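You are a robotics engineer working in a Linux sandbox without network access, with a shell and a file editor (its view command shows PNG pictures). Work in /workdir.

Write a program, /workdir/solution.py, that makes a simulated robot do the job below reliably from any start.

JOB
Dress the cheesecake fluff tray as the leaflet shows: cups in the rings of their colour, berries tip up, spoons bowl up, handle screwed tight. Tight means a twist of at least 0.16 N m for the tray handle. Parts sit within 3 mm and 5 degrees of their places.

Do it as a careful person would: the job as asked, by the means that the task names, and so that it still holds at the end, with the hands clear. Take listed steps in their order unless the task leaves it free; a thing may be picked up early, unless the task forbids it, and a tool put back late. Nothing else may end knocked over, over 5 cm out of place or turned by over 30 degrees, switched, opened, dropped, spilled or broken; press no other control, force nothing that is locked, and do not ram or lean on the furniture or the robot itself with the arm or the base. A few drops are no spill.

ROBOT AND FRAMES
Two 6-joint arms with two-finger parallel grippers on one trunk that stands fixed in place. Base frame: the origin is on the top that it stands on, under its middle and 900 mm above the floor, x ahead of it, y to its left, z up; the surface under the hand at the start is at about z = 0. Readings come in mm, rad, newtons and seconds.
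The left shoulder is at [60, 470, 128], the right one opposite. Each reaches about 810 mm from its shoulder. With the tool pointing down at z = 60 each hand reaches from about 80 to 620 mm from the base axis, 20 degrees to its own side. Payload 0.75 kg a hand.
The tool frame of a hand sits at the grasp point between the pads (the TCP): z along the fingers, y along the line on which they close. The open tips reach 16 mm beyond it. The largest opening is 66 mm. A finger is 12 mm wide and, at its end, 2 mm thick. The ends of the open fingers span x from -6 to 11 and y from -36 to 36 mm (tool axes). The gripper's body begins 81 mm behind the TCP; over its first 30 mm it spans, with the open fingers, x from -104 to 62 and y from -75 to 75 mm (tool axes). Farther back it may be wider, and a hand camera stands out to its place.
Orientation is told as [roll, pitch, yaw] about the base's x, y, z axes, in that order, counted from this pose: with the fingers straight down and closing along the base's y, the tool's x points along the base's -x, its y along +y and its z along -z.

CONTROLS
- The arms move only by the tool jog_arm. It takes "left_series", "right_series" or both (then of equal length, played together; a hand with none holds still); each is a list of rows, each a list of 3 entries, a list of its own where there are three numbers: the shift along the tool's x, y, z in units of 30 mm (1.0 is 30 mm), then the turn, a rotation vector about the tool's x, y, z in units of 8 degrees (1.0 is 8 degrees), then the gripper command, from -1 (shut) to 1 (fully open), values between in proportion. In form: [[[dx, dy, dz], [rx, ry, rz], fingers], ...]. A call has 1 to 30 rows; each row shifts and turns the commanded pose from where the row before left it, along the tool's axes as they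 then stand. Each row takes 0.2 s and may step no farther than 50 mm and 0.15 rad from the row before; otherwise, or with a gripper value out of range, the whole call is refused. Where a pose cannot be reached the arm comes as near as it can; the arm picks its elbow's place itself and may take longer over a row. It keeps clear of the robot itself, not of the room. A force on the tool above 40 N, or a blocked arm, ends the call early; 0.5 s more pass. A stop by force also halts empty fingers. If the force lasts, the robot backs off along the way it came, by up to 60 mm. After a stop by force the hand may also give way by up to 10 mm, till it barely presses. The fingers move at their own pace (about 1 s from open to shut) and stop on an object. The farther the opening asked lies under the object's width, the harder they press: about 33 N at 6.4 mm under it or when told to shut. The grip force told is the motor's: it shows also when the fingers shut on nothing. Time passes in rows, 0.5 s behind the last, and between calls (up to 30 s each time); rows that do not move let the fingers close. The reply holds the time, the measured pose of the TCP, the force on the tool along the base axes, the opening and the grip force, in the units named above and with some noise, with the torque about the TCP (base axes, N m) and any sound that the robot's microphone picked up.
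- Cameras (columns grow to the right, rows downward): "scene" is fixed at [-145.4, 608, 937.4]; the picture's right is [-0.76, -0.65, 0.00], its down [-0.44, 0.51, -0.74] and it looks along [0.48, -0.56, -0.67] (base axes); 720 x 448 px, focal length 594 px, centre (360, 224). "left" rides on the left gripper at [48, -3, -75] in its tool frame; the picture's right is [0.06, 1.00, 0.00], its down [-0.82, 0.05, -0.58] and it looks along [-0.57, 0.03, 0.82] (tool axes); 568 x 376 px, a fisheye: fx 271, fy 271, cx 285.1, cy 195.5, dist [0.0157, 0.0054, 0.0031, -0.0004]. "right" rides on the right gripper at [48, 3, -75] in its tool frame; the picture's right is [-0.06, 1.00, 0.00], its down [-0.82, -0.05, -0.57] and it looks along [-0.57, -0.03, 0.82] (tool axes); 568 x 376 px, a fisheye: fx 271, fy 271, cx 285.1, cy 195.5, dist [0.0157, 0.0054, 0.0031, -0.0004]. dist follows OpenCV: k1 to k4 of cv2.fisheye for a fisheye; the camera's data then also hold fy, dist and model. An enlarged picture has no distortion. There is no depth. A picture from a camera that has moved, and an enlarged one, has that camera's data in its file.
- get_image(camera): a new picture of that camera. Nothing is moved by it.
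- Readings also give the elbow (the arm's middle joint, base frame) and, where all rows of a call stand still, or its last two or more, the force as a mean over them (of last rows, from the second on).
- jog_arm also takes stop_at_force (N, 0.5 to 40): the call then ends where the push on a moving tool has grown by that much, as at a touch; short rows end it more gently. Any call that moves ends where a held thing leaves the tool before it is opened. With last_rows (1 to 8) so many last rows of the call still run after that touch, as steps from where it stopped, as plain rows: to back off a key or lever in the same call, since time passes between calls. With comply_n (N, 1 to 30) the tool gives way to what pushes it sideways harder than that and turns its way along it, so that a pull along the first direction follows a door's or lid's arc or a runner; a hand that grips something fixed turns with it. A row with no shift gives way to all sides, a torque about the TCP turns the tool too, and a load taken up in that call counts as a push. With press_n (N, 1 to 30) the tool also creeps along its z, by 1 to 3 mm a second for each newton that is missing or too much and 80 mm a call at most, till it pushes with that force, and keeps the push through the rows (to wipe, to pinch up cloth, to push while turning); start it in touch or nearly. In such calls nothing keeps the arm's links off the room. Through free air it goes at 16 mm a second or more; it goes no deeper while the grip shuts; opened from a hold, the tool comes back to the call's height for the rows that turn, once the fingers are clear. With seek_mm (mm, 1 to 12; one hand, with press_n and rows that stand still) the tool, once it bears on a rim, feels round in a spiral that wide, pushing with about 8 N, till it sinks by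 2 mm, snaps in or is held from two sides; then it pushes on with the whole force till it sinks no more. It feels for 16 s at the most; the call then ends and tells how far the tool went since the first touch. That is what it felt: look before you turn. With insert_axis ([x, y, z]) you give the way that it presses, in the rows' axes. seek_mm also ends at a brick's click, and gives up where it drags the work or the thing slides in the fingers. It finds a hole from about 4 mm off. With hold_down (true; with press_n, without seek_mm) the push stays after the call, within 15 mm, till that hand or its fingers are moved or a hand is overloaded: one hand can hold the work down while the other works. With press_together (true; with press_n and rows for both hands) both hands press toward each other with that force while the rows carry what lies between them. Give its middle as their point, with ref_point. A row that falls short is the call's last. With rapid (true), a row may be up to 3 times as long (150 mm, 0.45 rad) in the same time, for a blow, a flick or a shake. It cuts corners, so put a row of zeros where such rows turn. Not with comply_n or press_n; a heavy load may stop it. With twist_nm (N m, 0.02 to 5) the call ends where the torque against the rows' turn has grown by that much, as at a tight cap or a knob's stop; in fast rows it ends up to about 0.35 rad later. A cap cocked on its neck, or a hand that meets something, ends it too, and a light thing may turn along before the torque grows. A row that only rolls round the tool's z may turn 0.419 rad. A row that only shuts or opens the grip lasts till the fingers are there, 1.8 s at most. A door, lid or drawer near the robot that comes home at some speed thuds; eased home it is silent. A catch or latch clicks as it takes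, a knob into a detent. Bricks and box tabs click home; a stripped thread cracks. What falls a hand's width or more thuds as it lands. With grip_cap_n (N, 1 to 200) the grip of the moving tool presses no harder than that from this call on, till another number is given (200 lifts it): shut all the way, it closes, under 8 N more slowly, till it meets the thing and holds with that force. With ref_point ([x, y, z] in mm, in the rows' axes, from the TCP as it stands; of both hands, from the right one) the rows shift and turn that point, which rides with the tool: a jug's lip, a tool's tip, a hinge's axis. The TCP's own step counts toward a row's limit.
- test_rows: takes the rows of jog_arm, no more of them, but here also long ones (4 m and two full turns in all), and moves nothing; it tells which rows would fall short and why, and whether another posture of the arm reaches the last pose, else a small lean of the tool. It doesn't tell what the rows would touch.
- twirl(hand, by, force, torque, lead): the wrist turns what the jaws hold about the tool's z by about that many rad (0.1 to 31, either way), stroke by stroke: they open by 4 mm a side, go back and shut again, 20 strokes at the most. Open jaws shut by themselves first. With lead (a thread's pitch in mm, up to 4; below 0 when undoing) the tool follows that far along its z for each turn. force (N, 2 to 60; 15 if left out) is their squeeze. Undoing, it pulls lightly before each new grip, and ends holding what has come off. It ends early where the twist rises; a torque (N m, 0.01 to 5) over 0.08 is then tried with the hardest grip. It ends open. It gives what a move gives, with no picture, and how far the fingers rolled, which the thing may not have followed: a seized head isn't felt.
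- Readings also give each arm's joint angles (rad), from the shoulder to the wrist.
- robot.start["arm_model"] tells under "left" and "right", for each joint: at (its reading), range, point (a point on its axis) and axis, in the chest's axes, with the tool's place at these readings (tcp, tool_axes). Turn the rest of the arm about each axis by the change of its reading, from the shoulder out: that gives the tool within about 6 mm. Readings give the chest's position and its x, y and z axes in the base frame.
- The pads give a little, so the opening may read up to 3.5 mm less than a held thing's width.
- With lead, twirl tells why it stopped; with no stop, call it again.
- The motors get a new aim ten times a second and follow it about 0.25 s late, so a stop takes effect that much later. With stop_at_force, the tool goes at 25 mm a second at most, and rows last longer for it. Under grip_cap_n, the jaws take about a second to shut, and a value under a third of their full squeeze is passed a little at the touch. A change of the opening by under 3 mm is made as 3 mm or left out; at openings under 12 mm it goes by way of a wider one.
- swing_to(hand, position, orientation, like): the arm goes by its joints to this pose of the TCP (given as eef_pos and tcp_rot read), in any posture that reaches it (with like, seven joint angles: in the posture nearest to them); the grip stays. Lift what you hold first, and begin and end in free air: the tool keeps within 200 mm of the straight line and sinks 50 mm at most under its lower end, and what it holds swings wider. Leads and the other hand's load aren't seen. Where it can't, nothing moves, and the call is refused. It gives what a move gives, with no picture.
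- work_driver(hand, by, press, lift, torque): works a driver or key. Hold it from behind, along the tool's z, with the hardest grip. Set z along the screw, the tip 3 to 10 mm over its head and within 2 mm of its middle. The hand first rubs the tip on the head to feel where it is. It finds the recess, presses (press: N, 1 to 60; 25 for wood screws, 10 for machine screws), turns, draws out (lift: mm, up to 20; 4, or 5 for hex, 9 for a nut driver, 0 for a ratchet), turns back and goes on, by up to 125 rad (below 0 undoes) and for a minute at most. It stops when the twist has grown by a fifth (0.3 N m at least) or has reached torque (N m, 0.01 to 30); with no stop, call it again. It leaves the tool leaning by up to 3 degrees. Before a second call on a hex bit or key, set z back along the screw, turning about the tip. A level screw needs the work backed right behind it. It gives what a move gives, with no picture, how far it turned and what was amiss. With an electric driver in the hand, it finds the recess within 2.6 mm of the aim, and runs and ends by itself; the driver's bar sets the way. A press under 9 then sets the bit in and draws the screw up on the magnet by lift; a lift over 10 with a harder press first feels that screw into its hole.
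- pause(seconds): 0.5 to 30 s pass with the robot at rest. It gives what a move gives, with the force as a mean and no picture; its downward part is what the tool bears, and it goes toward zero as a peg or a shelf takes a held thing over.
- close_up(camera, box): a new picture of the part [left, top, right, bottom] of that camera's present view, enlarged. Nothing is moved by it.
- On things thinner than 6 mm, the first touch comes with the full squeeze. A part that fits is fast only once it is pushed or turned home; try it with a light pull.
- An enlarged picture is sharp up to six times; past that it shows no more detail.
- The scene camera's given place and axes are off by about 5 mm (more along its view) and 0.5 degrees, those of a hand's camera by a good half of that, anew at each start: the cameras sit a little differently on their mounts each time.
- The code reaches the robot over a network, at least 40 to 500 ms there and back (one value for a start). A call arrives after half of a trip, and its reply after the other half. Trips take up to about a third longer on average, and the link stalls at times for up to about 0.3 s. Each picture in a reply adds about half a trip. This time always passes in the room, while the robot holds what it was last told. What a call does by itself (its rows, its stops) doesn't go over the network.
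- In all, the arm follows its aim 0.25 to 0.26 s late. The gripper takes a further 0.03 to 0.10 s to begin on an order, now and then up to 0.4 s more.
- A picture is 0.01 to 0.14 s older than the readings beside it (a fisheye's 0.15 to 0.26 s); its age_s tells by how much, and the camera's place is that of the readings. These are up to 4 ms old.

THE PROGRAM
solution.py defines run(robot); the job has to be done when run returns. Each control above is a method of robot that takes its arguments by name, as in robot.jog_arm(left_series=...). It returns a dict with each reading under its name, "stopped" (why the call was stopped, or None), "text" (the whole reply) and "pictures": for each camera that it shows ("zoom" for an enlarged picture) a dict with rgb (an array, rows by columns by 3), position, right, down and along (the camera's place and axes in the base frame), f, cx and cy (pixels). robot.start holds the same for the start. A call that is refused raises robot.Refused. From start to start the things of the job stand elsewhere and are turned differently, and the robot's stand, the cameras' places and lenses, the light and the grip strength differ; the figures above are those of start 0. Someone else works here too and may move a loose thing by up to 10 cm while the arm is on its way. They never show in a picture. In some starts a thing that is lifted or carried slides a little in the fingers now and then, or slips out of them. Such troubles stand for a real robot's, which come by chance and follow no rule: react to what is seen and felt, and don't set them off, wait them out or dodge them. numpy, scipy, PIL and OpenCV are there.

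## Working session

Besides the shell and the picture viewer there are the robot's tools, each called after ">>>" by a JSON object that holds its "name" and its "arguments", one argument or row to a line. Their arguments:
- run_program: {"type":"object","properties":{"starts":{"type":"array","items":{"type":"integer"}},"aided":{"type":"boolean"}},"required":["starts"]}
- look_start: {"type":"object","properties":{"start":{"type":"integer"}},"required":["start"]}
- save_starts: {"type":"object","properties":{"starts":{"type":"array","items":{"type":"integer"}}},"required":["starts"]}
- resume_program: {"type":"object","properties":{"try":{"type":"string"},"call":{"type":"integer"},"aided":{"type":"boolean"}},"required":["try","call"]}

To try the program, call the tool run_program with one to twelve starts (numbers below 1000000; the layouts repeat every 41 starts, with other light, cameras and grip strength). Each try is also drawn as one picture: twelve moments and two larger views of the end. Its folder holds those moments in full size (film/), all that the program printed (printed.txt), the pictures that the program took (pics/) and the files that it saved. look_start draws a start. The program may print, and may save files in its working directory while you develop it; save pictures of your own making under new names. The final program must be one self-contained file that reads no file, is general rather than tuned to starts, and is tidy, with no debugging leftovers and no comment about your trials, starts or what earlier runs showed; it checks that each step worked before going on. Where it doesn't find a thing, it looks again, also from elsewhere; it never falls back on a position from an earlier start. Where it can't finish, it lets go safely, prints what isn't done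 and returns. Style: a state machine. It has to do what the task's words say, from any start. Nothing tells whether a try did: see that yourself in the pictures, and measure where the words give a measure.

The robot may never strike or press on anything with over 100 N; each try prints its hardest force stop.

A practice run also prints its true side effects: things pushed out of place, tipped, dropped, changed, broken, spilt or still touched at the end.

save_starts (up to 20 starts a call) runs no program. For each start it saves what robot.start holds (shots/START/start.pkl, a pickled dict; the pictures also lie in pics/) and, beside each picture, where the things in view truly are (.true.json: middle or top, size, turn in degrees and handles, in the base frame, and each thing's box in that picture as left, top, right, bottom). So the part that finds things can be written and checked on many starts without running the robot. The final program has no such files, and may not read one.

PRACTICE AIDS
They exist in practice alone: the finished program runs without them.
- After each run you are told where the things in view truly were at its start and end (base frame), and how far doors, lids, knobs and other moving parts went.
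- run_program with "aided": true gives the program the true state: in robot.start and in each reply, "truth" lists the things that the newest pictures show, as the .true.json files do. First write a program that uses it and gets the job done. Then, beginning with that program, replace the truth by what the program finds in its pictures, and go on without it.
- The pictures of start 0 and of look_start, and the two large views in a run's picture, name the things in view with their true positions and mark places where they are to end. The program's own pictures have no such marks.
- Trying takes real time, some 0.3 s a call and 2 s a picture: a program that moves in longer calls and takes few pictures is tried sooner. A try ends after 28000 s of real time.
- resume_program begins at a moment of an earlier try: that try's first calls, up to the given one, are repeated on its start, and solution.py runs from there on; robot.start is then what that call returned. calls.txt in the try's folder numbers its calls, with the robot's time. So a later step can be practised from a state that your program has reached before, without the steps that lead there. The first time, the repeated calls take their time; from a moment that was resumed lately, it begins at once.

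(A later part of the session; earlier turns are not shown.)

```bash
cd /workdir && awk '$1>=225 && $1<=300' runs/026_start13/notes.txt | cut -c1-200; cat src/50_room.py
```

```text
226    miss [-0.4  0.2  0.3  0.4  0.2  0.6] [-0.9, 1.0, 5.7]
226 release   
228 check   
230    fit 9 0.60/0.63 [-0.5  0.2  0.3  0.1  0.1  0.1]
230    fit 1 0.63/0.91 [ 0.8 -0.3 -0.7  0.1 -0.5 -0. ]
230    judge cu [253.  80.] 0.63 [ 0.4 -0.3 -0.5] 0.5 true (255.0, 81.0, 107.0, 0)
230    believed [253.2  80.2 106.3] true ([255.0, 81.0, 107.0], -76.0, 0)
230 inspect   
232    fit 14 0.65/0.39 [-0.2 -0.   0.1  0.1  0.   0. ]
236    fit 14 0.58/0.42 [-0.   0.3  0.2  0.1 -0.1 -0.1]
239    fit 14 0.69/0.35 [-0.2  0.   0.4 -0.   0.  -0. ]
241    fit 14 0.65/0.39 [-0.1  0.2 -0.2 -0.2 -0.  -0.1]
241    judge cu [392.  80.] 0.66 [-0.4 -0.5 -0.4] 0.4 true (394.0, 79.0, 107.0, 0)
241    judge cu [323. 120.] 0.53 [-1.  -1.5 -0.8] 1.6 true (325.0, 119.0, 107.0, 0)
241    judge cu [253.  80.] 0.64 [-1.   0.7 -1.2] 0.3 true (255.0, 81.0, 107.0, 0)
241    judge cu [253.   0.] 0.59 [-0.2  0.3 -1.6] 0.4 true (256.0, 0.0, 107.0, 0)
241    judge cu [322. -40.] 0.58 [ 0.1  1.1 -1.3] 1.0 true (325.0, -39.0, 107.0, 0)
241    judge cu [391.  -0.] 0.61 [-0.8  0.8 -0.2] 1.4 true (394.0, 0.0, 107.0, 0)
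241    cpu 6.92
241 view_berries   
241 glance   
243    roll 0.97/0.6 0.97/1.0 0.97/1.0
243 approach spoon [ 431.5 -315.9   63.9] @730
246    fit 2 0.50/1.00 [-0.8 -2.3  2.  -0.  -0.4  0. ]
246    roll 0.93/1.0 0.83/0.5 0.93/0.8
246    believed [ 430.6 -317.   117.2] true ([435.0, -314.0, 116.0], -90.0, 2)
246 grip   
249    width 1.5 23.8 tilt 46.73
249 carry   
249 set_aside   
249 carry   
250 let_go   
262 search  [ 237.5 -124.2   66.8] 
274    roll 0.94/5.0 0.97/1.9 0.97/4.0 0.95/1.0 0.95/4.0 0.96/3.4 0.74/1.7
274    candidates 0.74(156,-32,6|94) 0.54(119,-125,0|88) 0.51(125,-104,-2|85) 0.48(145,-59,0|90)
281    examine [138.  -80.2   2.5] 95 -> (False, array([137.9, -79.4,   1.6]), 90, -112)
281    cpu 14.82
281    believed [137.9 -79.4   1.6] true ([142.0, -79.0, 2.0], -21.0, 90)
281 glance   
283    roll 0.96/0.8 0.97/1.0 0.95/1.0
283 approach spoon [ 431.6 -281.6   63.9] @831
285    fit 2 0.54/0.95 [-1.3 -0.4  1.1 -0.1  0.5  0. ]
285    roll 0.96/0.9 0.71/0.6
285    believed [ 430.3 -282.   116.2] true ([435.0, -280.0, 116.0], -90.0, 2)
285 grip   
289    width 1.5 23.8 tilt 47.9
289 carry   
289 set_aside   
289 carry   
290 let_go   
# ---------------------------------------------------------------- keeping clear

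BACK_WALL, SIDE_WALL = 545.0, 640.0    # the room left to the arms: ahead of the robot and to either side
WAY_MARGIN = 11.0                      # clearance kept on the way, mm
IDLE_HAND = np.array([[0, 0, -20, 55], [0, 0, -90, 90], [-90, 0, -114, 45], [0, 0, -170, 55]], float)


def hand_spheres(opening):
    """Spheres (x, y, z, radius) that cover the gripper, tool frame."""
    spheres = []
    for depth in (0, 5, 11, 18, 26, 35, 45, 55, 66, 78):
        xs = np.linspace(-0.8 - 0.4 * min(depth, 68), 9.2 + 0.26 * min(depth, 68), 2 + depth // 15)
        ys = opening / 2 + np.linspace(0.1 * depth, 1.7 + 0.48 * depth, 2 + depth // 25)
        spheres += [(x, side * y, 15.3 - depth, 0.3) for x in xs for y in ys for side in (-1, 1)]
    spheres += [(x, y, -82, 11) for x in (-10, 10) for y in range(-68, 69, 17)]
    spheres += [(50, 0, -84, 14), (32, 0, -92, 14), (0, 0, -125, 42), (0, 0, -160, 42), (0, 0, -200, 42)]
    spheres += [(x, 0, -114, 32) for x in (-45, -75, -102)]
    return np.array(spheres, float)


def arm_spheres(chain, angles):
    """Spheres that cover the arm from above its shoulder to its wrist."""
    joints = chain.real(angles)[2]
    shares = np.linspace(0, 1, 8)[:, None]
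    centres = np.vstack([joints[1] + (0.5 + shares / 2) * (joints[2] - joints[1]),
                         joints[2] + shares * (joints[4] - joints[2])])
    return np.c_[centres, np.full(len(centres), 42.0)]


def carried(pose, spheres):
    return np.c_[apply(pose, spheres[:, :3]), spheres[:, 3]]


def hand_at(point, azimuth, tilt):
    """The tool pose that has the fingertips at a point."""
    rotation = hand_rotation(azimuth, tilt)
    return frame(point - rotation @ PINCH, rotation)


def between(start, goal, stride):
    change = difference(goal, start)
    steps = int(max(np.linalg.norm(change[:3]), 150 * np.linalg.norm(change[3:])) / stride) + 1
    return [nudge(start, change * share) for share in np.linspace(0, 1, steps + 1)]


def overlap(discs, spheres, gap):
    """Which discs (x, y, radius) come within a gap of the box that holds the spheres in plan."""
    low, high = (spheres[:, :2] - spheres[:, 3:]).min(0), (spheres[:, :2] + spheres[:, 3:]).max(0)
    return np.all((discs[:, :2] + discs[:, 2:] + gap > low) & (discs[:, :2] - discs[:, 2:] - gap < high), 1)


class Room:
    """What an arm has to keep clear of: a floor, the walls, upright posts (x, y, radius, top), spheres and a slab.

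    The slab is given by the pose of the middle of its top and its half sizes.
    """

    def __init__(self, floor, posts=(), spheres=(), slab=None):
        self.floor, self.slab = floor, slab
        self.posts = np.reshape(posts, (-1, 4)).astype(float)
        self.spheres = np.reshape(spheres, (-1, 4)).astype(float)

    def clearance(self, spheres):
        """The least gap between these spheres and the room, up to a little over the margin."""
        centres, radii = spheres[:, :3], spheres[:, 3]
        x, y, z = centres.T
        gap = min(WAY_MARGIN + 2, (z - radii).min() - self.floor, SIDE_WALL - (np.abs(y) + radii).max(),
                  BACK_WALL + (0.25 * (z - BOARD) - x - radii).min())
        if self.slab:
            local = apply(invert(self.slab[0]), centres)
            beyond = np.c_[np.abs(local[:, :2]) - self.slab[1], local[:, 2]]
            gap = (np.linalg.norm(np.maximum(beyond, 0), axis=1) - radii).min(initial=gap)
        low = z - radii < self.posts[:, 3].max(initial=0) + gap
        if low.any():
            x, y, z, radius = spheres[low].T[..., None]
            near = (self.posts[:, 3] + gap > (z - radius).min()) & overlap(self.posts[:, :3], spheres[low], gap)
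            px, py, girth, top = self.posts[near].T
            beside, above = np.hypot(x - px, y - py) - girth, z - top
            apart = np.where((beside > 0) & (above > 0), np.hypot(beside, above), np.maximum(beside, above))
            gap = (apart - radius).min(initial=gap)
        near = self.spheres[overlap(self.spheres[:, [0, 1, 3]], spheres, gap)]
        return float((cdist(centres, near[:, :3]) - radii[:, None] - near[:, 3]).min(initial=gap))

    def along(self, poses, spheres):
        """The least clearance of spheres that ride with the tool through these poses."""
        return min(self.clearance(carried(pose, spheres)) for pose in poses)

    def admits(self, arm, path):
        """Whether there is a path of joint angles and the arm's links are clear all along it."""
        return path is not None and all(self.clearance(arm_spheres(arm.chain, angles)) > 0 for angles in path)

    def route(self, arm, goal, spheres):
        """Poses by which the hand, with these spheres, gets from where it is to the goal; None if there are none."""
        start = arm.pose
        ends = [(pose[:3, 3], self.along([pose], spheres) - 1.0) for pose in (start, goal)]
        posture = arm.reach(goal)
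        if ends[1][1] < -1 or not self.admits(arm, posture):
            return None

        def clear(pose):
            need = min([WAY_MARGIN] + [gap + np.linalg.norm((pose[:3, 3] - end) * [0.15, 0.15, 0.04])
                                       for end, gap in ends])
            return self.along([pose], spheres) >= need

        def passable(*poses):
            return all(clear(step) for stride in (45.0, 10.0)
                       for a, b in zip(poses, poses[1:]) for step in between(a, b, stride))

        def gates(end):
            """Poses above an end, some drawn in toward the shoulder or pushed out, that lead straight to it."""
            inward = unit((arm.chain.shoulder - end[:3, 3]) * [1, 1, 0])
            poses = [shifted(end, rise * UP + back * inward)
                     for rise in (0, 12, 25, 40, 55, 70, 90, 115, 145, 180) for back in (0, 30, 70, -40)]
            return [end] + [pose for pose in poses[1:] if arm.chain.strain(pose) < 0.995 and passable(end, pose)]

        def ways():
            yield [start, goal]
            sideways = np.cross(UP, unit((goal - start)[:3, 3] * [1, 1, 0]))
            halfway = arm.chain.real((arm.angles + posture[0]) / 2)[0][:3, :3]
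            far_round, options = abs(posture[0][5] - arm.angles[5]) > 2.2, []
            for first, last, detour in product(gates(start), gates(goal), (0, 50, -50, 120, -120)):
                legs = np.linalg.norm(np.diff([pose[:3, 3] for pose in (start, first, last, goal)], axis=0), axis=1)
                options.append((legs @ [1.5, 1, 1.5] + 1.5 * abs(detour), first, detour, last))
            for _, first, detour, last in sorted(options, key=lambda option: option[0]):
                middle = frame((first + last)[:3, 3] / 2 + detour * sideways, halfway)
                yield [first] + [middle] * bool(detour or far_round) + [last]

        for way in islice((way for way in ways() if passable(*way)), 150):
            poses = [pose for pose in way if pose is not start and pose is not goal] + [goal]
            if self.admits(arm, arm.trace(poses)):
                return poses
        return None

    def postures(self, arm, choices, opening, way_in):
        """Of (penalty, tool pose, ...) choices, those that the arm can take by their way in, the best first."""
        spheres, rated = hand_spheres(opening), []
        for choice in choices:
            penalty, pose = choice[:2]
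            askew = abs(wrap(bearing(facing(pose)) - bearing(pose[:3, 3] - arm.chain.shoulder)))
            if askew < 2.9 and arm.chain.strain(pose) < 0.99 and self.along([pose], spheres) > 2:
                way = way_in(pose)
                gap = self.along([step for a, b in zip(way, way[1:]) for step in between(a, b, 13.0)], spheres)
                strain = max(0.0, max(arm.chain.strain(step) for step in way) - 0.94)
                if gap > 2:
                    rated.append((min(gap, 9) - 100 * strain - 1.5 * askew - 15 * (askew > 1.9) - penalty, way, choice))
        for _, way, choice in sorted(rated, key=lambda entry: -entry[0]):
            if self.admits(arm, arm.reach(*way)):
                yield choice


class Cone:
    """The poses of a leaning hand that swings clockwise about a point, by the share of the swing done.

    ends holds the point as the arm finds it at the swing's beginning and at its end.
    """

    SWEEP = np.radians(110)

    def __init__(self, arm, point, tilt):
        self.azimuth, self.tilt, self.ends = bearing(point - arm.chain.shoulder), tilt, [point, point]

    def __call__(self, *shares):
        first, last = self.ends
        return [hand_at(first + share * (last - first), self.azimuth + (0.5 - share) * self.SWEEP, self.tilt)
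                for share in shares]


def vantage(arm, point, azimuth, slant, distance):
    """The tool pose whose camera sees a point, clear of the fingers, from this far and this slant off the vertical."""
    rotation = hand_rotation(azimuth, slant - np.radians(12))
    way = heading(azimuth) * np.sin(slant) - UP * np.cos(slant)
    return frame(point - distance * way - rotation @ arm.chain.mount[:3, 3], rotation)
```

```bash
cd /workdir && cat src/60_parts.py; cat dev/snap.py
```

```text
# ---------------------------------------------------------------- the parts and their places

FLAVOURS = {"vanilla": (0.04, 0.14), "strawberry": (0.38, -0.04), "cocoa": (0.36, 0.28)}   # log R/G, log G/B
FLUFF = np.vstack([radius * around(16) for radius in (8, 14, 20)]) + UP * 62               # points of a cup's top


def tint(views, points):
    """The middling hue that pictures show at these points, as log R/G and log G/B."""
    colours = [np.full((1, 3), 255.0)]
    for view in views:
        pixels, shown = in_sight(view, points)
        colours.append(view.colours(pixels)[shown])
    colours = np.vstack(colours)
    peak = colours.max(1)
    colours = colours[np.argsort(peak)[:max(8, np.sum(peak < 250))]] + 8
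    return np.median(np.log(colours[:, :2] / colours[:, 1:]), 0)


def flavours(tints):
    """The flavour of each of up to six tints, two of each at the most."""
    names = [name for name in FLAVOURS for _ in range(2)]
    cost = [[np.sum((hue - FLAVOURS[name]) ** 2) for name in names] for hue in tints]
    return [names[column] for column in linear_sum_assignment(np.reshape(cost, (-1, 6)))[1]]


class Part:
    """A loose thing of the job: where it is believed to be, and how its kind is handled.

    Lengths are in mm. pinch is the height over its foot at which the fingertips take it, waist
    the same when it has fallen over, and tilts are the hand's leans in degrees, the best first.
    openings are those of the fingers on their way in and out, the second for tight places. hover
    is how far back and up from the part the hand waits and looks. The part is aimed from the
    heights over and low above its seat, trued up at the height near and let go at depth. sure is
    the score of a fit that counts.
    """

    stand = None        # the shape that it comes standing in
    stands_alone = True
    azimuths = np.radians(np.arange(0, 360, 10))
    rises, fallen_rises = (0,), (0, 3, 6)       # how much higher it may be taken for want of room
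    fallen_slides = (0,)                        # and how far from its waist
    skews = (0, 180)    # the hand's azimuths from the axis of a fallen one, in degrees
    standing_tilts = (-80, 80)  # the hand's leans at which it can stand a fallen one up
    force = 200
    probe = 1.5         # how far to one side it is tried when it does not go in
    slide = (1.0, 0.6, 4.0), (0.008, 0.025, 0.0)    # how far it may sit off in the fingers: along, across, up
    play = (2.0, 2.0, 0.5), (0.015, 0.015, 0.0)     # and in its seat

    def __init__(self, arm, pose):
        self.arm, self.pose, self.opening = arm, pose, self.openings[0]
        self.flavour = self.seat = None
        self.lost, self.searches, self.attempts = False, 0, 0

    @property
    def middle(self):
        return apply(self.pose, UP * self.shape.height / 2)

    @property
    def tipped(self):
        return lean(self.pose) > np.radians(25)

    def spheres(self):
        """Spheres that cover the part and what it may slide by, in its own frame."""
        levels = zip(self.shape.radii[::2], self.shape.heights[::2])
        return np.array([[*(radius * spoke + height * UP), 2.0] for radius, height in [(8, -3), *levels]
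                         for spoke in around(4 if radius < 8 else 10)])

    def grasps(self):
        """(penalty, tool pose) for the ways in which the hand can take the part."""
        if not self.tipped:
            return [(2.0 * rank + rise, self.pose @ hand_at(UP * (self.pinch + rise), azimuth, np.radians(tilt)))
                    for rank, tilt in enumerate(self.tilts) for azimuth in self.azimuths for rise in self.rises]
        axis = bearing(self.pose[:3, 2])
        skews = [skew for skew in np.radians(self.skews)
                 if np.ptp(self.shape.corners(self.pose) @ heading(axis + skew + np.pi / 2)) < self.opening - 5]
        return [(0.03 * abs(tilt) + 0.8 * rise + 5 * abs(np.sin(skew)) + 0.25 * abs(slide),
                 hand_at(apply(self.pose, UP * (self.waist + slide)) + UP * rise, axis + skew, np.radians(tilt)))
                for slide in self.fallen_slides for skew in skews for rise in self.fallen_rises
                for tilt in (-42, -36, -28, -14, 0, 14, 28, 40, 48, 54, 60)]

    def can_be_stood(self, tool):
        """Whether a hand that takes the part like this could hold it about upright."""
        grasp = invert(self.pose) @ tool
        tilt = np.degrees(np.arctan2(-grasp[2, 0], -grasp[2, 2]))
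        return not self.tipped or abs(grasp[2, 1]) < 0.15 and self.standing_tilts[0] < tilt < self.standing_tilts[1]

    def regrasps(self):
        """Tool poses on the fallen part, in its frame, with which it is easily stood up."""
        waist, axis = apply(self.pose, UP * self.waist) + UP * self.fallen_rises[-1], bearing(self.pose[:3, 2])
        tools = [hand_at(waist, axis + np.radians(skew), np.radians(tilt)) for skew, tilt in ((180, 48), (0, -36))]
        return [invert(self.pose) @ tool for tool in tools if self.can_be_stood(tool)]

    def way_in(self, tool):
        """The poses by which the open hand comes down to a pose round the part."""
        back, up = (0, 55) if self.tipped else self.hover
        return [shifted(tool, UP * up - back * facing(tool)), shifted(tool, UP * 0.7 * up), tool]

    def rests(self, place):
        """The poses in which the part may come to rest in its seat."""
        return [place]

    def offset(self, pose, place):
        """How far, in plan, the part's middle at a pose is from where it should be."""
        return (apply(pose, UP * self.shape.height / 2) - place[:3, 3]) * [1, 1, 0]


class Cup(Part):
    name, count, shape, sure = "cup", 6, CUP, 0.43
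    pinch, waist, tilts = 47.0, 42.0, (33, 38, 28, 43, 22, 12, 0, -12)
    openings, widths = (FULL_OPENING, 62.0), (50, 60)
    hover, lift, over, low, near, depth = (20, 53), 20, 42, 14, 3.5, -1.5
    tolerance = 3.2


class Spoon(Part):
    name, count, shape, sure = "spoon", 6, SPOON, 0.34
    pinch, waist, tilts = 63.0, 63.0, (48, 53, 43, 57, 37, 31)
    openings, widths = (30.0, 25.5), (0.3, 9)
    hover, lift, over, low, near, depth = (35, 20), 42, 46, 33, 5.0, -3.0
    stand, stands_alone, azimuths, rises = TUBE, False, np.radians([90, 270]), (0, 7)
    fallen_rises, standing_tilts, probe, tolerance = (5, 6.5, 8), (-66, 0), 2.0, 2.0
    slide = (0.5, 0.6, 4.0), (0.008, 0.008, 0.0)
    play = 0.4, (0.012, 0.012, 0.0)

    def offset(self, pose, place):
        """The sleeve leaves a spoon room to be off only across its blade."""
        return place[:3, 0] * (super().offset(pose, place) @ place[:3, 0])

    def rests(self, place):
        pivot = upright(place) @ frame(UP * 13)
        return [pivot @ frame([0, 0, 0], rot(np.radians([along, across, 0]))) @ frame(-UP * 13)
                for along in (-2.3, 0, 2.3) for across in range(-8, 9, 2)]


class Berry(Part):
    name, count, shape, sure = "berry", 6, BERRY, 0.5
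    pinch, waist, tilts = 14.0, BERRY_WAIST, (24, 31, 38, 17, 44, 50, 8, 0, -10)
    openings, widths = (40.0, 34.0), (20, 35)
    hover, lift, over, low, near, depth = (4, 48), 20, 26, 10, 3.0, 0.0
    skews, force, probe, tolerance = range(0, 360, 20), 6.3, 0.0, 1.9
    slide = (0.5, 0.6, 4.0), (0.005, 0.005, 0.0)


class Handle(Part):
    name, count, shape, sure = "handle", 1, HANDLE, 0.45
    pinch, knob, waist, tilts = 124.0, 122.0, 98.0, (26, 30, 22, 34, 40)
    openings, widths = (44.0, 38.0), (7, 33)
    hover, lift, over, low, near, depth = (15, 50), 30, 24, 13, 3.0, -1.0
    stands_alone, standing_tilts, fallen_slides, tolerance = False, (-66, 0), (0, 27, -30, -60), 4.0
    slide = (1.0, 0.6, 4.0), (0.008, 0.012, 0.0)
    play = (0.5, 0.5, 4.0), (0.03, 0.03, 0.0)


class Seat:
    """A place on the tray for one part, as the point where its foot goes in the tray's frame."""

    def __init__(self, kind, place, flavour=None, rests_on=None):
        self.kind, self.place, self.flavour, self.rests_on = kind, place, flavour, rests_on
        self.part, self.done = None, False
        self.blocked = 0            # how often the part would not go in
        self.bias = np.zeros(3)     # how far to aim off, going by how its part came to rest before
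        self.offset = None          # how far off its part stands, if a slight shift will put that right
        self.examined = False       # whether its part was seen from close by to stand
        self.put = None             # where the arm took the part to be as it let go, tray frame, and its grasp

    def __str__(self):
        return " ".join(filter(None, [self.flavour, self.kind.name]))

    def take(self, part):
        self.part, part.seat = part, self

    def vacate(self):
        self.part.seat = None
        self.part = self.offset = self.put = None
        self.done = self.examined = False


def posts(shape, pose):
    """Upright posts (x, y, radius, top) that hold a shape, each for one length of it."""
    points = shape.corners(pose)
    pieces = 4 if shape is BERRY else 1 + int(shape.height * np.sin(lean(pose)) / max(12, shape.radius))
    found = []
    for piece in np.array_split(points[np.argsort(points @ pose[:3, 2])], pieces):
        centre = (piece.min(0) + piece.max(0))[:2] / 2
        found.append([*centre, np.linalg.norm(piece[:, :2] - centre, axis=1).max(), piece[:, 2].max()])
    return found


def distinct(found, kind):
    """Of entries (score, pose, ...) for a kind of part, the best at each place, the best first."""
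    best = []
    for entry in sorted(found, key=lambda entry: -entry[0]):
        if all(span(entry[1][:3, 3], other[1][:3, 3]) > 1.7 * kind.shape.radius for other in best):
            best.append(entry)
    return best


class Table:
    """What is known of the board, the tray, its seats, the parts and the stands they came in."""

    DISH = 60.0         # height of the hollow in the fluff over a cup's foot
    WELL = 9.0          # depth of a ring's well
    THREAD = 9.0        # height over the deck at which the handle rests before it is screwed down
    BOSS = 3.0          # and after
    LEAN = 0.04         # a spoon stands firmest with an edge against its sleeve

    def __init__(self, tray, views):
        self.tray, self.parts, self.stands = tray, [], []
        self.board, self.board_size = find_board(views, tray)
        rings = flavours([tint(views, apply(tray, well + 26 * around(24))) for well in WELLS])
        cups = [Seat(Cup, well - UP * self.WELL, flavour) for well, flavour in zip(WELLS, rings)]
        self.seats = (cups + [Seat(Spoon, sleeve + UP * 0.5) for sleeve in SLEEVES]
                      + [Seat(Berry, cup.place + UP * self.DISH, rests_on=cup) for cup in cups]
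                      + [Seat(Handle, UP * self.THREAD)])

    def spot(self, seat):
        """Where a seat's part is to stand; a berry goes between the middles of its ring and of its cup."""
        spot, under = apply(self.tray, seat.place), seat.rests_on
        return spot + (under.part.pose[:3, 3] - spot) * [0.5, 0.5, 0] if under and under.done else spot

    def on_tray(self, point):
        return span(point, self.tray[:3, 3]) < TRAY_RADIUS

    def on_board(self, point, margin):
        return np.all(np.abs(apply(invert(self.board), point)[..., :2]) < self.board_size - margin, -1)

    def ground(self, point):
        """The height of the deck, the board or the counter under a point; the lower one near the board's edge."""
        return DECK if self.on_tray(point) else BOARD if self.on_board(point, 30) else 0.0

    def seated(self, seat, like):
        """The due pose in a seat that is most like another; a spoon's blade lies along the vanilla rings' line."""
        pose = upright(frame(self.spot(seat), like[:3, :3]))
        if seat.kind is not Spoon:
            return pose
        vanilla = next(ring for ring in self.seats if ring.flavour == "vanilla")
        line = unit(self.tray[:3, :3] @ vanilla.place * [1, 1, 0])
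        pose = spun(pose, wrap(2 * (bearing(line) - bearing(pose[:3, 1]))) / 2)
        return nudge(pose, np.r_[0, 0, 0, self.LEAN * np.cross(UP, line)])

    def screwed_down(self):
        seat = self.seats[-1]
        return seat.done and seat.part.pose[2, 3] < DECK + (self.THREAD + self.BOSS) / 2

    def move_tray(self, tray):
        for part in self.parts:
            if part.seat:
                part.pose = tray @ invert(self.tray) @ part.pose
        self.tray = tray

    def fittings(self):
        """The tray's own shapes."""
        return ([(PLATE, self.tray), (STUD, self.tray)] + [(RING, self.tray @ frame(well)) for well in WELLS]
                + [(SLEEVE, self.tray @ frame(sleeve)) for sleeve in SLEEVES])

    def things(self, *without):
        """The shapes of the stands and the parts, but for these."""
        return self.stands + [(part.shape, part.pose) for part in self.parts if part not in without and not part.lost]

    def solids(self, *without):
        return self.fittings() + self.things(*without)

    def posts(self, *without):
        return np.vstack([posts(*solid) for solid in self.solids(*without)])

    def room(self, *without, spheres=()):
        """What the arms have to keep clear of, but for these parts. They go below the board only for a part there."""
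        if all(part.lost or part.middle[2] > BOARD - 10 for part in self.parts):
            return Room(BOARD, self.posts(*without), spheres)
        return Room(0.0, self.posts(*without), spheres, (self.board, self.board_size))

    def sight_tray(self, view, spot, *without, held=(), cups=True):
        """How the tray lies round a spot as one picture shows it: the move from where it is believed, or None."""
        filled = [seat.part for seat in self.seats[:6] if cups and seat.done and seat.part not in without]
        near, far = [], self.things(*without, *filled) + list(held)
        for shape, pose in self.fittings() + [(CUP, cup.pose) for cup in filled]:
            (near if shape is PLATE or span(pose[:3, 3], spot) < 115 else far).append((shape, pose))
        for spread in (2.0, 7.0):
            fit = Fit(view, near, frame(spot), covariance([spread, spread, 1.5], 0.0025 * spread), far)
            if fit.score > 0.38:
                return fit.pose @ frame(-spot)
        return None

    def is_free(self, pose, shape):
        """Whether a shape at this pose can be there, for all that is known."""
        core = apply(pose, (shape.mesh * [0.6, 0.6, 0.8] + UP * 0.1 * shape.height)[::2].reshape(-1, 3))
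        sunken = core[:, 2].min() < self.ground(core.mean(0)) - self.WELL - 2
        return not sunken and not any(other.holds(apply(invert(place), core + UP * (CUP.height - self.DISH))).any()
                                      for other, place in self.things() if shape is not SPOON or other is not TUBE)

    def at_rest(self, shape, pose):
        """A pose that was seen, trued up if the shape stands or lies on something level."""
        pose = upright(pose) if lean(pose) < np.radians(30 if shape is BERRY else 4) else pose
        gaps = np.array([0.0, BOARD, DECK, DECK - self.WELL + self.DISH]) - shape.corners(pose)[:, 2].min()
        gap = gaps[np.abs(gaps).argmin()]
        return shifted(pose, UP * gap * (abs(gap) < 3.5))

    def is_open(self, seat, part):
        """Whether a seat waits for this part, with nothing else lying in it."""
        strays = [other for other in self.parts if other is not part and not (other.seat or other.lost)]
        return (not seat.done and seat.kind is type(part) and seat.flavour == part.flavour
                and (seat.part is part or not (seat.part or part.seat))
                and (seat.rests_on is None or seat.rests_on.done)
                and all(span(other.middle, self.spot(seat)) > part.shape.radius + 8 for other in strays))

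    def free_places(self, part, shoulder):
        """A few places on the board with room round them, handy to a shoulder."""
        places = apply(self.board, lattice([0, 0], self.board_size, 25.0, [0.0]).reshape(-1, 3))
        others = self.posts(part)
        room = (cdist(places[:, :2], others[:, :2]) - others[:, 2]).min(1)
        rating = np.minimum(room, 75) - 0.2 * np.abs(np.linalg.norm((places - shoulder)[:, :2], axis=1) - 350)
        usable = self.on_board(places, 55) & (room > part.shape.radius + 22)
        best = []
        for place in places[usable][np.argsort(-rating[usable])]:
            if all(span(place, other) > 45 for other in best):
                best.append(place)
        return best[:7]

    def rate(self, kind, views, poses, tipped=False, stand=False):
        """(score, pose) for those of these rough poses that suit the pictures and are free, the best first."""
        shapes, others, found = [kind.shape] + [kind.stand] * stand, self.solids(), []
        doubt = covariance(2.5, 0.12) if tipped else covariance([3, 3, 0.5], [0.005, 0.005, 0.25 * kind.shape.flat])
        for pose in poses:
            if self.is_free(pose, kind.shape):
                middle = frame(apply(pose, UP * kind.shape.height / 2 * tipped))
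                seen, score, _ = observe(views, [(shape, pose) for shape in shapes], middle, doubt, others)
                pose = seen @ invert(middle) @ pose
                found.append((score, pose if tipped else upright(pose)))
        return distinct(found, kind)

    def leaning(self, part, views):
        """The pose of a flat part that stands in a stand, with the lean along its blade that the pictures show."""
        doubt = covariance(0.3, [0.03, 0.005, 0.0], part.pose[:3, :3])
        seen = observe(views, [(part.shape, part.pose)], part.pose, doubt, self.solids(part), (1.3, 0.003))[0]
        angle = np.clip(rotvec(part.pose[:3, :3].T @ seen[:3, :3])[0], -self.LEAN, self.LEAN)
        return part.pose @ frame([0, 0, 0], rot([angle, 0.0, 0.0]))

    def find_standing(self, kind, views, centre, reach):
        """(score, pose) of what the pictures show of this kind standing at the height of centre, the best first."""
        poses = scan_standing(views, [kind.stand or kind.shape], frame(centre), reach, self.solids(), 40)
        poses = [pose for pose in poses if self.on_board(pose[:3, 3], 16)
                 and span(pose[:3, 3], self.tray[:3, 3]) > TRAY_RADIUS + 0.6 * kind.shape.radius
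                 and self.is_free(pose, kind.shape)][:12]
        poses = [spun(pose, yaw) for pose in poses for yaw in np.radians([0, 60, 120] if kind.shape.flat else [0])]
        if kind is Cup:
            poses = [pose for pose in poses
                     if cdist([tint(views, apply(pose, FLUFF))], list(FLAVOURS.values())).min() < 0.3]
        return self.rate(kind, views, poses, stand=kind.stand is not None)

    def find_anywhere(self, part, views, centre, reach):
        """(score, pose) of what may be a lost part round a centre, standing or not, the best first."""
        kind = type(part)
        if kind is Berry:
            known = [other.middle for other in self.parts if isinstance(other, Berry) and not other.lost]
            poses = [lie_of_berry(views, point, self.solids()) for point in scan_red(views, centre, reach, known)]
            return self.rate(kind, views, poses, tipped=True)
        found = self.find_standing(kind, views, np.r_[centre[:2], BOARD], reach)
        poses = [self.seated(seat, np.eye(4)) for seat in self.seats if seat.kind is kind and not seat.part]
        for level in (0.0, BOARD, DECK, DECK + CUP.height - self.WELL):
            for pose in scan_lying(views, kind.shape, np.r_[centre[:2], level], reach):
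                middle = apply(pose, UP * kind.shape.height / 2)
                if (self.on_board(middle, 0) == (level > 0) and self.on_tray(middle) == (level > BOARD)
                        and middle[0] < BACK_WALL - 30):
                    poses.append(pose)
        if kind is Cup:
            poses += scan_standing(views, [CUP], frame(self.tray[:3, 3]), TRAY_RADIUS, self.solids(), 4)
        return sorted(found + self.rate(kind, views, poses + [part.pose], tipped=True), key=lambda entry: -entry[0])

import sys,pickle,io,os,time,numpy as np,cv2
sys.path.insert(0,'/workdir/dev'); import sol; from sol import *
from mont import montage
from ds import canvas,dots,crop
from ft import draw
np.set_printoptions(precision=1,suppress=True,linewidth=200)
class Run:
    def __init__(s,name):
        import glob; d=glob.glob('/workdir/runs/'+name+'*')[0]; f=d+'/log2.pkl' if os.path.exists(d+'/log2.pkl') else d+'/log.pkl'
        s.log,s.fits,s.snaps=pickle.load(open(f,'rb')); s.name=name; s.dir=d
        for p in s.log[0]['reply']['pictures'].values(): s.load(p)
    def load(s,p):
        if isinstance(p['rgb'],tuple): at,shape=p['rgb']; p['rgb']=np.memmap(s.dir+'/rgb.bin',np.uint8,'r',at,shape)
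        return p
    def view(s,n):
        e=s.log[n]; pic=s.load(list(e['reply']['pictures'].values())[0]); v=View(pic,e['view']['pose']); v.__dict__.update(e['view']); v.n=n; v.truth=e['reply'].get('truth'); v.label='%s %d'%(s.name,n); return v
    def job(s,n,state=None,k=-1):
        n,name,data=[x for x in s.snaps if x[0]==n and state in (None,x[1])][k]
        class Rb:
            class Refused(Exception): pass
            start=s.log[0]['reply']; i=n
            def __getattr__(r,name):
                def call(**k):
                    Rb.i+=1
                    while name in('get_image','close_up') and s.log[Rb.i]['name'] not in ('get_image','close_up'): Rb.i+=1
                    if name not in('get_image','close_up') and s.log[Rb.i]['name'] in ('get_image','close_up'):
                        Rb.i-=1
                    for p in s.log[Rb.i]['reply']['pictures'].values(): s.load(p)
                    return s.log[Rb.i]['reply']
                return call
        rb=Rb()
        class U(pickle.Unpickler):
            def persistent_load(u,p):
                if p[0]=='robot': return rb
                if p[0]=='view': return s.view(p[1]) if p[1] is not None else View(s.log[0]['reply']['pictures']['left'],np.eye(4))
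                if p[0]=='global': return getattr(sol,p[1])
                return p[1]
        return U(io.BytesIO(data)).load()
    def states(s,name): return [n for n,x,_ in s.snaps if x==name]
    def shown(s,n,scale=1.5,cropit=True):
        v=s.view(n); im=canvas(v,scale); P=[]
        for f,c in zip([f for f in s.fits if f['n']==n],[(0,255,0),(255,0,255),(255,255,0),(0,128,255)]*9): dots(im,f['pixels'],scale,c,.8); P.append(f['pixels'])
        cv2.putText(im,str(n),(5,15),0,.5,(0,255,255)); return im
```

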